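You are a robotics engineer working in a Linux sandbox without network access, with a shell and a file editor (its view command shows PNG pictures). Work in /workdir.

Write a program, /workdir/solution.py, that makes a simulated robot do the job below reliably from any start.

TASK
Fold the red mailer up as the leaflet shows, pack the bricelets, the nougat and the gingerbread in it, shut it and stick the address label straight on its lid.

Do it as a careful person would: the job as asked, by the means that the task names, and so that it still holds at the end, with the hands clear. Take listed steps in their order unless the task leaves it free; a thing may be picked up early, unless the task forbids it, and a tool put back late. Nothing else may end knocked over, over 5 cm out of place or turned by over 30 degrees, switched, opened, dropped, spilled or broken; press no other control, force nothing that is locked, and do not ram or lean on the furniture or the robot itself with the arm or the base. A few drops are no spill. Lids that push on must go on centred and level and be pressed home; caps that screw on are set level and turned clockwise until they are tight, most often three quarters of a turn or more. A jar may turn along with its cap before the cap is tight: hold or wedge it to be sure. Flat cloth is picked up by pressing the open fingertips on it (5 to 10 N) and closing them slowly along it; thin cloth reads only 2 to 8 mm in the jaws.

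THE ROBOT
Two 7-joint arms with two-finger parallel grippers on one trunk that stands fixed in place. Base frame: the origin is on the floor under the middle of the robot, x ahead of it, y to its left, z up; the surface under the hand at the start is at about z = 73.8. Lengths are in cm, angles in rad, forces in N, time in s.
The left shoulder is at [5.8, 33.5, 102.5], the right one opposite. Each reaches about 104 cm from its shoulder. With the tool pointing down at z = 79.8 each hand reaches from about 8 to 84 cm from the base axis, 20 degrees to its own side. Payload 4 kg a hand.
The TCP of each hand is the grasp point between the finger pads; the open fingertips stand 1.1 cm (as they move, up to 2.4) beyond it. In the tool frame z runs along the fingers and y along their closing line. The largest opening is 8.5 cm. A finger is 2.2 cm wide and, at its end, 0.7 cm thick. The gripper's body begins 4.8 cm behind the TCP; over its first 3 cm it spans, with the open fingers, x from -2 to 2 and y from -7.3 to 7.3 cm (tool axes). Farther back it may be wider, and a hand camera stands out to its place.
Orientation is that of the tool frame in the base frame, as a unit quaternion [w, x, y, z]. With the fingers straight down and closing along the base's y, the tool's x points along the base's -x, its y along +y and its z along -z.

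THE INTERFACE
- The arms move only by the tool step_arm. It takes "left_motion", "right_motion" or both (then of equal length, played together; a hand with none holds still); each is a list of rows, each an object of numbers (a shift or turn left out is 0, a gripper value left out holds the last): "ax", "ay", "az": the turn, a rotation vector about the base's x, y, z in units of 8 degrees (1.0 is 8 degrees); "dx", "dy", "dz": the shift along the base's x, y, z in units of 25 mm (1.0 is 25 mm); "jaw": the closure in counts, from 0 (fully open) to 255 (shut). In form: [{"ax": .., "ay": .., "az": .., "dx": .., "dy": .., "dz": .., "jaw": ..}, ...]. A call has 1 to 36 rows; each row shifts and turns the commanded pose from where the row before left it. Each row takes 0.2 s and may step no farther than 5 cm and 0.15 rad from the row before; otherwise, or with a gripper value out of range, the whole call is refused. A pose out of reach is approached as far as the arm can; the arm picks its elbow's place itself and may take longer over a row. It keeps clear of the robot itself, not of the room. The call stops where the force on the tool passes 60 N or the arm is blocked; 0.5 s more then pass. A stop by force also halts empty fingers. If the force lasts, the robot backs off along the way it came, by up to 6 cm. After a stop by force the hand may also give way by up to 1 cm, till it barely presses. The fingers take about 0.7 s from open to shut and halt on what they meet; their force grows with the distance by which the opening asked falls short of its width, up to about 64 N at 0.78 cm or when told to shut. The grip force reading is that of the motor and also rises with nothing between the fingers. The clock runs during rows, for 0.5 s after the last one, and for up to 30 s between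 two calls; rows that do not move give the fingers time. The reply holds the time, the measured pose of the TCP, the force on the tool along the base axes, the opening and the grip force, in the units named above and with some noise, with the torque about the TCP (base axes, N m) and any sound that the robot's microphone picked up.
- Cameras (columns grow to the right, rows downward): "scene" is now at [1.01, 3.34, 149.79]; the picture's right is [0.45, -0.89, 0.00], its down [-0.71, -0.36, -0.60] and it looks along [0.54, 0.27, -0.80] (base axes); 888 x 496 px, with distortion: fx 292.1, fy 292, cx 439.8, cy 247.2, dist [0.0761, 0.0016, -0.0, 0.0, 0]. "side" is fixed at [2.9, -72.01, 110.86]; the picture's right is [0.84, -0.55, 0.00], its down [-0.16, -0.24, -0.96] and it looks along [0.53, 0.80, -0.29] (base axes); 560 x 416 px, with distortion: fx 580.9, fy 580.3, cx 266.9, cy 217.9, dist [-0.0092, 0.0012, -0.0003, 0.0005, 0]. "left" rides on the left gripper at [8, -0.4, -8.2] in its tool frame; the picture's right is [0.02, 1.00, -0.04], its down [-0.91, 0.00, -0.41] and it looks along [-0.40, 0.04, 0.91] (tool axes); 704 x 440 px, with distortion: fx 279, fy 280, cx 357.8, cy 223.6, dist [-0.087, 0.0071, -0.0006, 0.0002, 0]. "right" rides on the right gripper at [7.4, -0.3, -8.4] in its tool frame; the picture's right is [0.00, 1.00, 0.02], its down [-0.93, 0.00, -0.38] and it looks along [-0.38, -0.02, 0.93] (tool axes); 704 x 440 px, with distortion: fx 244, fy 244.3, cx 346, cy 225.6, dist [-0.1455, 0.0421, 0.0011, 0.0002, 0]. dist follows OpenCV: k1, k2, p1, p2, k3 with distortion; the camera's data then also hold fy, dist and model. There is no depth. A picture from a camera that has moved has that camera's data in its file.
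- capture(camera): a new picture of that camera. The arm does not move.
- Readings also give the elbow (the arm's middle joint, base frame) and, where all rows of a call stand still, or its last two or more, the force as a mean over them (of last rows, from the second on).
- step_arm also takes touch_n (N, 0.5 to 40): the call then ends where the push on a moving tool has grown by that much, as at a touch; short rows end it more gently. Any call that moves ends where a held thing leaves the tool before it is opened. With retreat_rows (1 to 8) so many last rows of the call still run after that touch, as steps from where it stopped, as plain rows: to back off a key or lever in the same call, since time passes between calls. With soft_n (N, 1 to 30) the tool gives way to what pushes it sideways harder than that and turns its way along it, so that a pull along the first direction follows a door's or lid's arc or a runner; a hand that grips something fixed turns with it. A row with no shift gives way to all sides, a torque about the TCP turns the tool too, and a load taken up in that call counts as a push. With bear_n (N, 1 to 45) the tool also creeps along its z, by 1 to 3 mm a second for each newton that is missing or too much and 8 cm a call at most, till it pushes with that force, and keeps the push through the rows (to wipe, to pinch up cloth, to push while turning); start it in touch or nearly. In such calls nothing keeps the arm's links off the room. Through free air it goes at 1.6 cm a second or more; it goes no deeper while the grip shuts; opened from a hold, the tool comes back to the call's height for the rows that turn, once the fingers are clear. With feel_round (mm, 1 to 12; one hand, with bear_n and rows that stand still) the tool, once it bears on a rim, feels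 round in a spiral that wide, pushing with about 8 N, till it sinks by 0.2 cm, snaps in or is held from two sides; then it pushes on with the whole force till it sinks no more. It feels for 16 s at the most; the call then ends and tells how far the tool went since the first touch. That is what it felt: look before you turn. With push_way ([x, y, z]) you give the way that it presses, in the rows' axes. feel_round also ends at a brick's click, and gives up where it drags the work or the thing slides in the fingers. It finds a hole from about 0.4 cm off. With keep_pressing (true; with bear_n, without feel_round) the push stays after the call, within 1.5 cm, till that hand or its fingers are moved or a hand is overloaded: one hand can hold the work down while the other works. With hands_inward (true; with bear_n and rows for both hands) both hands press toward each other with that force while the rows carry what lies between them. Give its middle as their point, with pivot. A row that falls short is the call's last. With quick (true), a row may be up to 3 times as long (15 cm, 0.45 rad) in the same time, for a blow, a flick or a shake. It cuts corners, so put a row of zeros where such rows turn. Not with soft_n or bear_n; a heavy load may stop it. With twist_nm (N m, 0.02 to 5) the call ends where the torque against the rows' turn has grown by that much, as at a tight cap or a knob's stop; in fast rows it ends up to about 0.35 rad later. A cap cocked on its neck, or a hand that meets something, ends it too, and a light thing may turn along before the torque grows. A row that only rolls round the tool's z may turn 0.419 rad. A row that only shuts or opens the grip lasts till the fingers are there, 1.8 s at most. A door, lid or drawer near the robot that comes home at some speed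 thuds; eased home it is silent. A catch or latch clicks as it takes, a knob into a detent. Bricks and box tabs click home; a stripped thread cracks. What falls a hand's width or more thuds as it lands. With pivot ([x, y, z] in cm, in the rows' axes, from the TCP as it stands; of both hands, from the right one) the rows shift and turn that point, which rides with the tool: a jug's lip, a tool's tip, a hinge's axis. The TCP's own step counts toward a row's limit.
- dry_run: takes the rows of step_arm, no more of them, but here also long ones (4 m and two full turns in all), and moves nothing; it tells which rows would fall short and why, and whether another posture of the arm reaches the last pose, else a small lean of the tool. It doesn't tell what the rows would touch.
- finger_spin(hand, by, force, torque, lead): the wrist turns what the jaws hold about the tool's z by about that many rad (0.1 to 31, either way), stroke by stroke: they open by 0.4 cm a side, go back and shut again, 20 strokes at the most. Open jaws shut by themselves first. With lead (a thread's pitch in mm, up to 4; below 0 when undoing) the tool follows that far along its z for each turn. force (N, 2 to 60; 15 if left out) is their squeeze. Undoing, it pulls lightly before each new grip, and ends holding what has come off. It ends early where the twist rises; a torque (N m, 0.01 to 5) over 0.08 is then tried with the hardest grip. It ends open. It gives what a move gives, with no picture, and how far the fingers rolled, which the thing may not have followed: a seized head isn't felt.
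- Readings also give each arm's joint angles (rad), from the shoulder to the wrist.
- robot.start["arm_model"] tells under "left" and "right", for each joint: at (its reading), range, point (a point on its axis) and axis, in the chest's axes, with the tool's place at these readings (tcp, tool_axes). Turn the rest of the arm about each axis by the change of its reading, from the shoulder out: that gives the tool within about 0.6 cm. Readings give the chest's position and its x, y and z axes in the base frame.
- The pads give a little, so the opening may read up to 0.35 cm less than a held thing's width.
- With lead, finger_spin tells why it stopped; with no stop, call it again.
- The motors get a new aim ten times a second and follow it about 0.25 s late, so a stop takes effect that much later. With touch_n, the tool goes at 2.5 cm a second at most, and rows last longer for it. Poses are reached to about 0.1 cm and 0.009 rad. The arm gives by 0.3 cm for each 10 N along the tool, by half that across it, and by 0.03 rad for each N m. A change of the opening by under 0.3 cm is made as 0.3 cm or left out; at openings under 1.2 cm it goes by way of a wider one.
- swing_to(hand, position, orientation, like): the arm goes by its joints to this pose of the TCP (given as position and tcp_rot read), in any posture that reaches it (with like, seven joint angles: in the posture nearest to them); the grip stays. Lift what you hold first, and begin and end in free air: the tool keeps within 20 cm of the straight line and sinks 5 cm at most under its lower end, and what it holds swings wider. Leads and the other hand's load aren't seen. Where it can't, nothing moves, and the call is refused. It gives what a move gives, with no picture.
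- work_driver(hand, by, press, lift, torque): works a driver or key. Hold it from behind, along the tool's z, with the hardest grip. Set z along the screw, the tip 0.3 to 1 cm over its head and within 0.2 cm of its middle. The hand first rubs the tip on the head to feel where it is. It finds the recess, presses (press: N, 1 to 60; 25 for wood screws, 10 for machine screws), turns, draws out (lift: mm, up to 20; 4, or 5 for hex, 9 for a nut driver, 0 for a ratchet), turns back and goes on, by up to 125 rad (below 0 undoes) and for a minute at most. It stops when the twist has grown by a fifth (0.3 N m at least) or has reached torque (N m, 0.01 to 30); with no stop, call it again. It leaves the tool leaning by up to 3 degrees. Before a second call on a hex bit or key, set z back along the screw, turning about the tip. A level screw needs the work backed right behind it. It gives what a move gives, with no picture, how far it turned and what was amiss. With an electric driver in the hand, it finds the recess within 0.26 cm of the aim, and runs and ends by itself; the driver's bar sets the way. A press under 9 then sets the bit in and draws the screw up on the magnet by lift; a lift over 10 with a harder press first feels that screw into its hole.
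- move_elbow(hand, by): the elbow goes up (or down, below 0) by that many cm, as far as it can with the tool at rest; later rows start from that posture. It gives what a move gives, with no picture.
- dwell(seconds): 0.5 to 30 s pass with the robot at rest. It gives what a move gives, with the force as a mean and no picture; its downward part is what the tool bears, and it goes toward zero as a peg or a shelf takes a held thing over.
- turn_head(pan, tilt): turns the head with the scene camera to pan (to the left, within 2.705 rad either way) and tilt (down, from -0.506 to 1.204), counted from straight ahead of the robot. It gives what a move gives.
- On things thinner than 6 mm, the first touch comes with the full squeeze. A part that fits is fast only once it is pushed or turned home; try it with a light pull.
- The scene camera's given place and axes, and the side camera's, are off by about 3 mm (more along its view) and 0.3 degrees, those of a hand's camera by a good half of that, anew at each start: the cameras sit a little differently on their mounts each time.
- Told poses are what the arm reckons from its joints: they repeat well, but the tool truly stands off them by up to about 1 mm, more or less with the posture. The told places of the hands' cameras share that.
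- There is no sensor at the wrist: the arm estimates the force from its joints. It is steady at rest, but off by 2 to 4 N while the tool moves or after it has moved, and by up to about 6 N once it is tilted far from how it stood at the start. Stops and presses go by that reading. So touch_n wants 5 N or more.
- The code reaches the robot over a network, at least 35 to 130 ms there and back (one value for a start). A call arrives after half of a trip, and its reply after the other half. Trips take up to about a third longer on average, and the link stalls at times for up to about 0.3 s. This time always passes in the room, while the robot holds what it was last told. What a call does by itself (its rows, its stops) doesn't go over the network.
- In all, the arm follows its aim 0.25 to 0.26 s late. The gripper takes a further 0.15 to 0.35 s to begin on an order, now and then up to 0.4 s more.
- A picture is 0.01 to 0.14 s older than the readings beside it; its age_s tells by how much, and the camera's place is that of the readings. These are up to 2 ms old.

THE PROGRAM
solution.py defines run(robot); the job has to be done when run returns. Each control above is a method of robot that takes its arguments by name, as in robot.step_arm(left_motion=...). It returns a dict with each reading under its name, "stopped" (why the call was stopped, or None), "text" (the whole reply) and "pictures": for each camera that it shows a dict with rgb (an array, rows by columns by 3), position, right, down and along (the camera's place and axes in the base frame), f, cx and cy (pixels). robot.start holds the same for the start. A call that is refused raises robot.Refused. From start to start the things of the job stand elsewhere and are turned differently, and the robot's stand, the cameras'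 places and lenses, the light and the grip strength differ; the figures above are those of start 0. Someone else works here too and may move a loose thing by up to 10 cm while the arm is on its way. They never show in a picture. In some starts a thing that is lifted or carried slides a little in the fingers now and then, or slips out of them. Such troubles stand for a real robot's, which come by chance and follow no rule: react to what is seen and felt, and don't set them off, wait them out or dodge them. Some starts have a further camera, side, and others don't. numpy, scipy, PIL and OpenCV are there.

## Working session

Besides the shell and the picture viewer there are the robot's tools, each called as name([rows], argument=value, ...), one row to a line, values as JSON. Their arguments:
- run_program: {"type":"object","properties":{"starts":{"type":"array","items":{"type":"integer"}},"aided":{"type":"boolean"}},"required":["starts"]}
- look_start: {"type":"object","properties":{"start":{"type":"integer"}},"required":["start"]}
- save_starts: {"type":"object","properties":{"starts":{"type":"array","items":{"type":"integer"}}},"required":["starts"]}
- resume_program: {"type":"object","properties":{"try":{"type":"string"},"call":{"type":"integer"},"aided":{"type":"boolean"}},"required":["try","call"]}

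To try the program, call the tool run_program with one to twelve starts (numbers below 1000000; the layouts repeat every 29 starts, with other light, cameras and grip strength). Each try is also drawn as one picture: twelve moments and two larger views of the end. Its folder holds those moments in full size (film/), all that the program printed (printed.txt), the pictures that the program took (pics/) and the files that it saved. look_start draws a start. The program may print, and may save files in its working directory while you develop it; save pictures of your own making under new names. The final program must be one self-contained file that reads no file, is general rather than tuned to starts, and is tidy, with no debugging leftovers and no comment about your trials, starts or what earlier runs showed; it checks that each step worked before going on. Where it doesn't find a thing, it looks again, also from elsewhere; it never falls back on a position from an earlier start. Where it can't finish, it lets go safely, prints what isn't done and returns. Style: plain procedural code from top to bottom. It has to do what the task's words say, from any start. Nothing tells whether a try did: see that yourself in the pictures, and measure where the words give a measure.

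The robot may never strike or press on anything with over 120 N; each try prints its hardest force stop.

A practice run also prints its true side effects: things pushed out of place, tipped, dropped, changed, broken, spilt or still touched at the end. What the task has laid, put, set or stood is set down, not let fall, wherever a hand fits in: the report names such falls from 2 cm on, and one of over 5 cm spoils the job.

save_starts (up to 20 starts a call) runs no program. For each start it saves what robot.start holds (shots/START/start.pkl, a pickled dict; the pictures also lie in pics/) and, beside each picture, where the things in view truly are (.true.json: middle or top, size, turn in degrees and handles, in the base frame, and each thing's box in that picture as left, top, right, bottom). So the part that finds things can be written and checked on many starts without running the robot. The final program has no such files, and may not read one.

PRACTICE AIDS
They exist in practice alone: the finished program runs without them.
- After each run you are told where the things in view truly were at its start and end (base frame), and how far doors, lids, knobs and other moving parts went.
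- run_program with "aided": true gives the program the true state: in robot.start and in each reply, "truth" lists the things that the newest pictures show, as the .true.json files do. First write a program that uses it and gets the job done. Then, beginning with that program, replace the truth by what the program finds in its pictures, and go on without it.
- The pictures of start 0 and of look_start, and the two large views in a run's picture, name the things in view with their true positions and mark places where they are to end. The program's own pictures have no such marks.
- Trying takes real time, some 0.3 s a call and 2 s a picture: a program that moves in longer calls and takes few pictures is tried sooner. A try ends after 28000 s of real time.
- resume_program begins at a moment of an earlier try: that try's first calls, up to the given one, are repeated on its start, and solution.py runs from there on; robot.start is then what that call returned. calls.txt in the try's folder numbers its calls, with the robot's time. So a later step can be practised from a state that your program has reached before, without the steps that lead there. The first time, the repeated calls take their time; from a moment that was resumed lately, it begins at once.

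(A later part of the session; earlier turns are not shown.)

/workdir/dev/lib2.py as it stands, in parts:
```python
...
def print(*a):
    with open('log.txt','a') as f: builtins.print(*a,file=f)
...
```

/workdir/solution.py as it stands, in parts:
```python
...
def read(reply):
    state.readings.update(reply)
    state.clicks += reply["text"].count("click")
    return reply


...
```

View /workdir/v/end078.png

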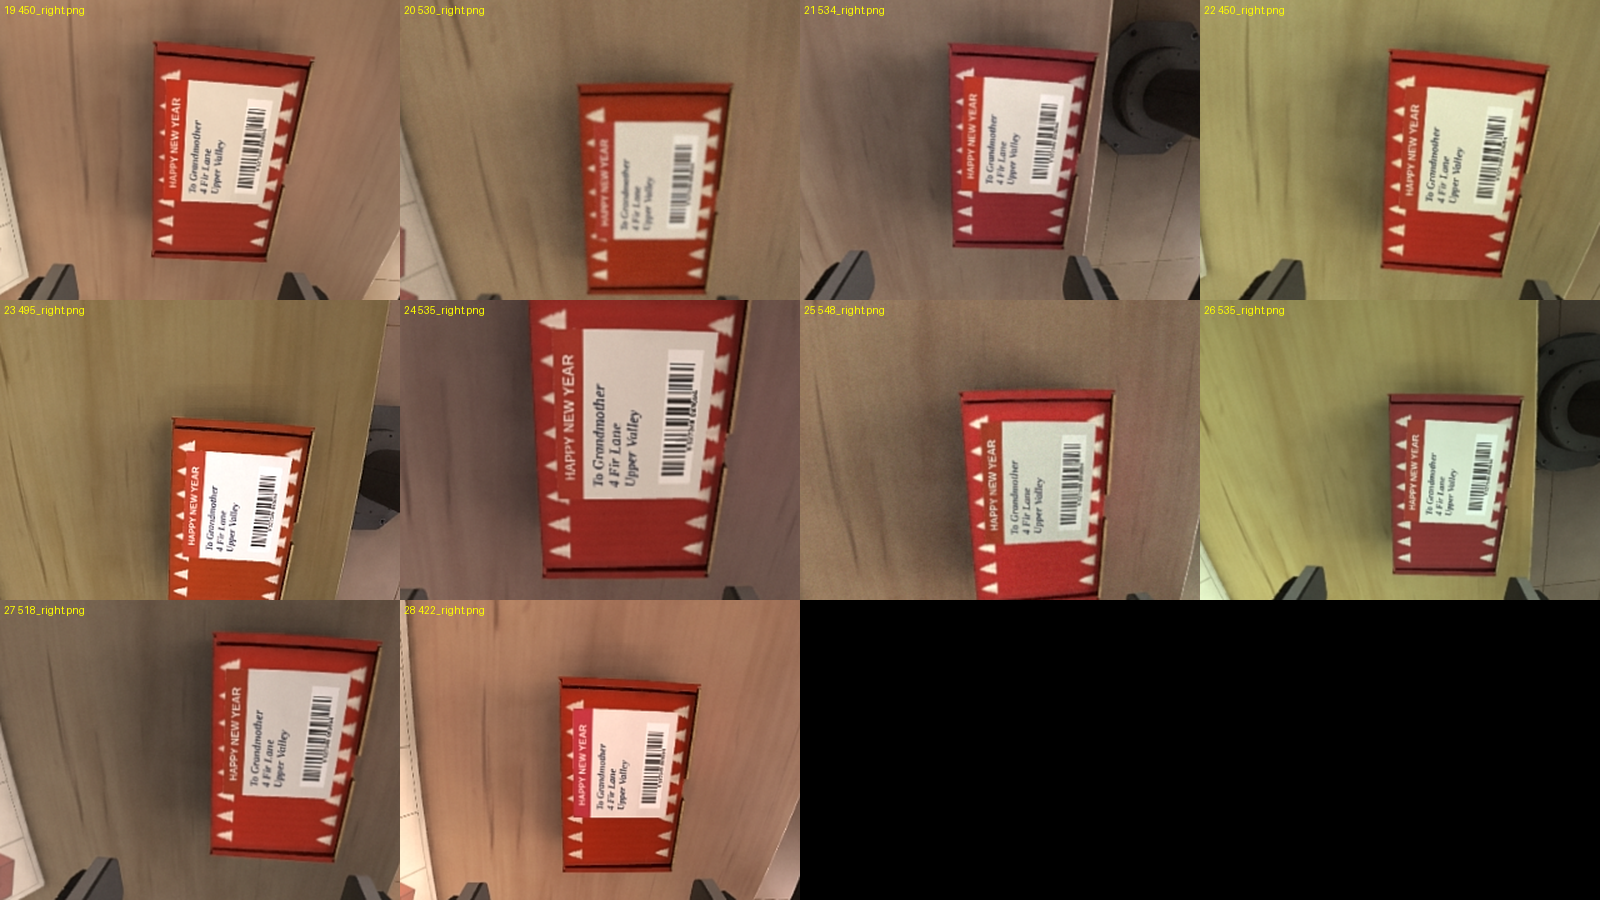

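View /workdir/v/end078b.png

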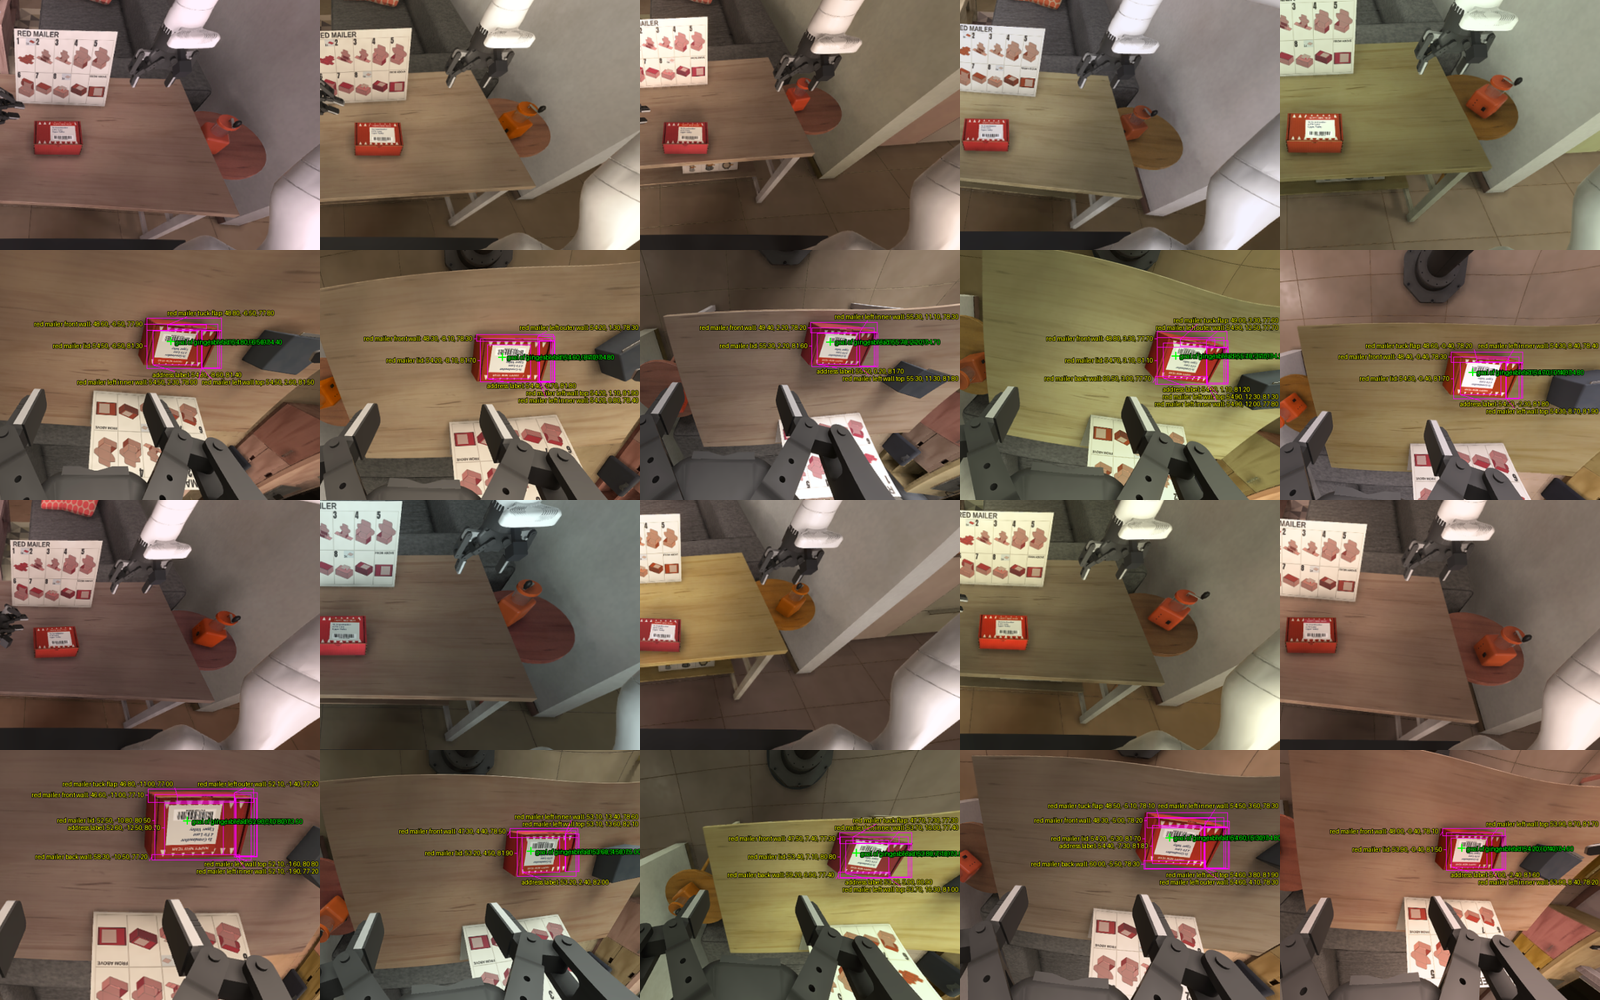

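```bash
cd /workdir && cmp solution.py runs/078_start28/solution.py && echo same && python3 - <<'E'
import re,glob,itertools
for s in range(19,29):
    L=[l.split() for l in open(f'runs/078_start{s}/calls.txt')]
    t=[float(l[1]) for l in L]; n=[l[3] for l in L]
    code={'step_arm':'s','capture':'c','dwell':'d','swing_to':'W','turn_head':'H','move_elbow':'E'}
    q=''.join(code.get(x,'?') for x in n)
    lost=[t[m.start()] for m in re.finditer('ddd',q) if t[m.start()+2]-t[m.start()+1]<1.2]
    reread=[t[m.start()] for m in re.finditer('dd',q) if t[m.start()+1]-t[m.start()]<1.2]
    grips=[(round(t[m.start()]),len(m[1])) for m in re.finditer('csc(s{12,})',q)]
    print(s,'lost',lost,'reread',reread,'head turns',q.count('H'),'swings',q.count('W'),'grips',grips)
    print('   ',''.join(k+(str(c) if (c:=len(list(g)))>1 else '') for k,g in itertools.groupby(q)))
E
```

```text
same
19 lost [] reread [] head turns 1 swings 9 grips [(384, 23), (472, 19), (526, 23)]
    HW2csc2s2c2sc2s4c8s2cs4cscs8ds11cscs8c2s2d7s3c2s5ds3ds3ds2c2s4c2s6c2s6ds6c2s3c2s2dc2s2ds3ds2c2s6c2s6ds6c2s3W2cscscs23cs11cs5cscscs19cs11cscs23cs11Wsc2s2dsdsc2s3c2s2dsdsc2Es3ds6Ws2c3s12c3s2WcWcscsWs10EsEs4dc2s2c2s2ds19c3s6
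20 lost [] reread [] head turns 1 swings 9 grips [(45, 23), (103, 21), (144, 23), (519, 17), (566, 17), (615, 19)]
    HW2csc2s2c2sc2s4c7scscs23cscs5cscscs21cscscs23c2s2cs4cscs8dsds11cscs7c2s2d4s3c2s5ds3ds3ds2c2s4c2s6c2s6ds7c2s3c2s2dc2s2ds3ds2c2s6c2s6ds7c2s3W2cscscs17cs11cscs17cs11cscs19cs11Wsc2s2dsdsc2s3c2s2dsdsc2Es3ds6Ws2c3s12c3s2WcWcscsWs10Es5dc2s2c2s3c2s2ds19c3s6
21 lost [] reread [] head turns 1 swings 9 grips [(46, 23), (93, 23), (142, 27), (524, 19), (574, 17), (622, 21)]
    HW2csc2s2c2sc2s4c7scscs23cscscs23cscscs27c2s2cs4cs2cs4cscs9ds12cscs8c2s2d3s3c2s5ds3ds3ds2c2s4c2s6c2s6ds7c2s3c2s2dc2s2ds3ds2c2s6c2s6ds7c2s3W2cscscs19cs11cscs17cs11cscs21cs11Wsc2s2dsdsc2s3c2s2dsdsc2Es3ds6Ws2c3s12c3s2WcWcscsWs10Es5dc2s2c2s2ds19c3s6
22 lost [] reread [] head turns 1 swings 9 grips [(380, 23), (438, 27), (497, 19)]
    HW2csc2s2c2sc2s4c8s2cs4cscs8ds11cscs7c2s2d5s3c2s5ds3ds3ds2c2s4c2s6c2s6d3s3ds7c2s3c2s2dc2s2ds3ds2c2s6c2s6ds7c2s3W2cscscs23cs11cscs27cs11cscs19cs11Wsc2s2dsdsc2s3c2s2dsdsc2Es3ds6Ws2c3s12c3s2WcWcscsWs10Es5dc2s2c2s2ds19c3s6
23 lost [] reread [] head turns 1 swings 9 grips [(48, 25), (100, 23), (477, 17), (525, 21), (584, 19)]
    HW2csc2s2c2sc2s4c7scscs25cscscs23c2s2cs5cscs9ds11cscs7c2s2d3s3c2s5ds3ds3ds2c2s4c2s6c2s6ds7c2s3c2s2dc2s2ds3ds2c2s6c2s6ds7c2s3W2cscscs17cs11cscs21cs11cscs19cs11Wsc2s2dsdsc2s3c2s2dsdsc2Es3ds6Ws2c3s12c3s2WcWcscsWs8Es5dc2s2c2s2ds19c3s6
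24 lost [] reread [] head turns 1 swings 9 grips [(64, 23), (113, 21), (158, 25), (560, 19), (613, 17), (660, 19)]
    HW2csc2s2c2sc2s4c7scscs23cscscs21cscscs25c2s2cs4cs2cs4cscs8ds11cscs7c2s2ds3c2s5ds3ds3ds2c2s4c2s6c2s6d3s3d2s7c2s3c2s2dc2s2ds3ds2c2s6c2s6d3s3ds7c2s3W2cscscs19cs11cscs17cs11cscs19cs11Wsc2s2dsdsc2s3c2s2dsdsc2Es3ds6Ws2c3s12c3s2WcWcscsWs10EsEs3dc2s2c2s2ds19c3s5
25 lost [] reread [] head turns 1 swings 9 grips [(67, 25), (117, 25), (164, 27), (518, 19), (571, 23), (627, 21)]
    HW2csc2s2c2sc2s4c7scs5cscscs25cscscs25cscscs27c2s2cs4cs2cs4cscs8ds11cscs8c2s2ds3c2s5ds3ds3ds2c2s4c2s6c2s6ds7c2s3c2s2dc2s2ds3ds2c2s6c2s6ds7c2s3W2cscscs19cs11cscs23cs11cscs21cs11Wsc2s2dsdsc2s3c2s2dsdsc2Es3ds6Ws2c3s12c3s2WcWcscsWs7Es4dc2sdc2s2c2s2ds19c3s6
26 lost [] reread [] head turns 1 swings 9 grips [(43, 25), (90, 33), (477, 21), (528, 31), (594, 23)]
    HW2csc2s2c2sc2s4c7scscs25cscscs33c2s2cs4cscs9ds12cscs8c2s2d8s3c2s5ds3ds3ds2c2s4c2s6c2s6ds7c2s3c2s2dc2s2ds3ds2c2s6c2s6ds6c2s3W2cscscs21cs11cscs31cs11cscs23cs11Wsc2s2dsdsc2s3c2s2dsdsc2Es3ds6Ws2c3s12c3s2WcWcscsWs10Es5dc2s2c2s3c2s2ds19c3s6
27 lost [] reread [] head turns 1 swings 9 grips [(60, 25), (109, 21), (150, 21), (502, 19), (554, 17), (598, 19)]
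    HW2csc2s2c2sc2s4c7scscs25cscscs21cscscs21c2s2cs4cscs8ds11cscs7c2s2d7s3c2s5ds3ds3ds2c2s4c2s6c2s6ds6c2s3c2s2dc2s2ds3ds2c2s6c2s6ds7c2s3W2cscscs19cs11cscs17cs11cscs19cs11Wsc2s2dsdsc2s3c2s2dsdsc2Es3ds6Ws2c3s12c3s2WcWcscsWs11Es4dc2s2c2s2ds19c3s6
28 lost [] reread [] head turns 1 swings 9 grips [(355, 19), (443, 19)]
    HW2csc2s2c2sc2s4c8s2cs4cscs8ds11cscs7c2s2d5s3c2s5ds3ds3ds2c2s4c2s6c2s6ds7c2s3c2s2dc2s2ds3ds2c2s6c2s6ds6c2s3W2cscscs19cs11cscs11cs11cscs19cs11Wsc2s2dsdsc2s3c2s2dsdsc2Es3ds6Ws2c3s12c3s2WcWcscsWs10Es5dc2s2c2s2ds19c3s6
```

```bash
cd /workdir && cmp solution.py runs/078_start19/solution.py && cmp solution.py dev/final_078.py && echo "same as the tested file" && python3 -c "compile(open('solution.py').read(),'solution.py','exec'); print('compiles')" && grep -nE 'truth|open\(|pickle|_log|print\(' solution.py
```

```text
same as the tested file
compiles
1600:            print(f"The {HAND[side]} hand could not be lifted clear: {trouble}")
1628:            print(f"Stopped: {trouble}. Not done: " + ", ".join(entry[0] for entry in steps[number:]) + ".")
1631:    print("The mailer is folded, packed, shut and labelled.")
```

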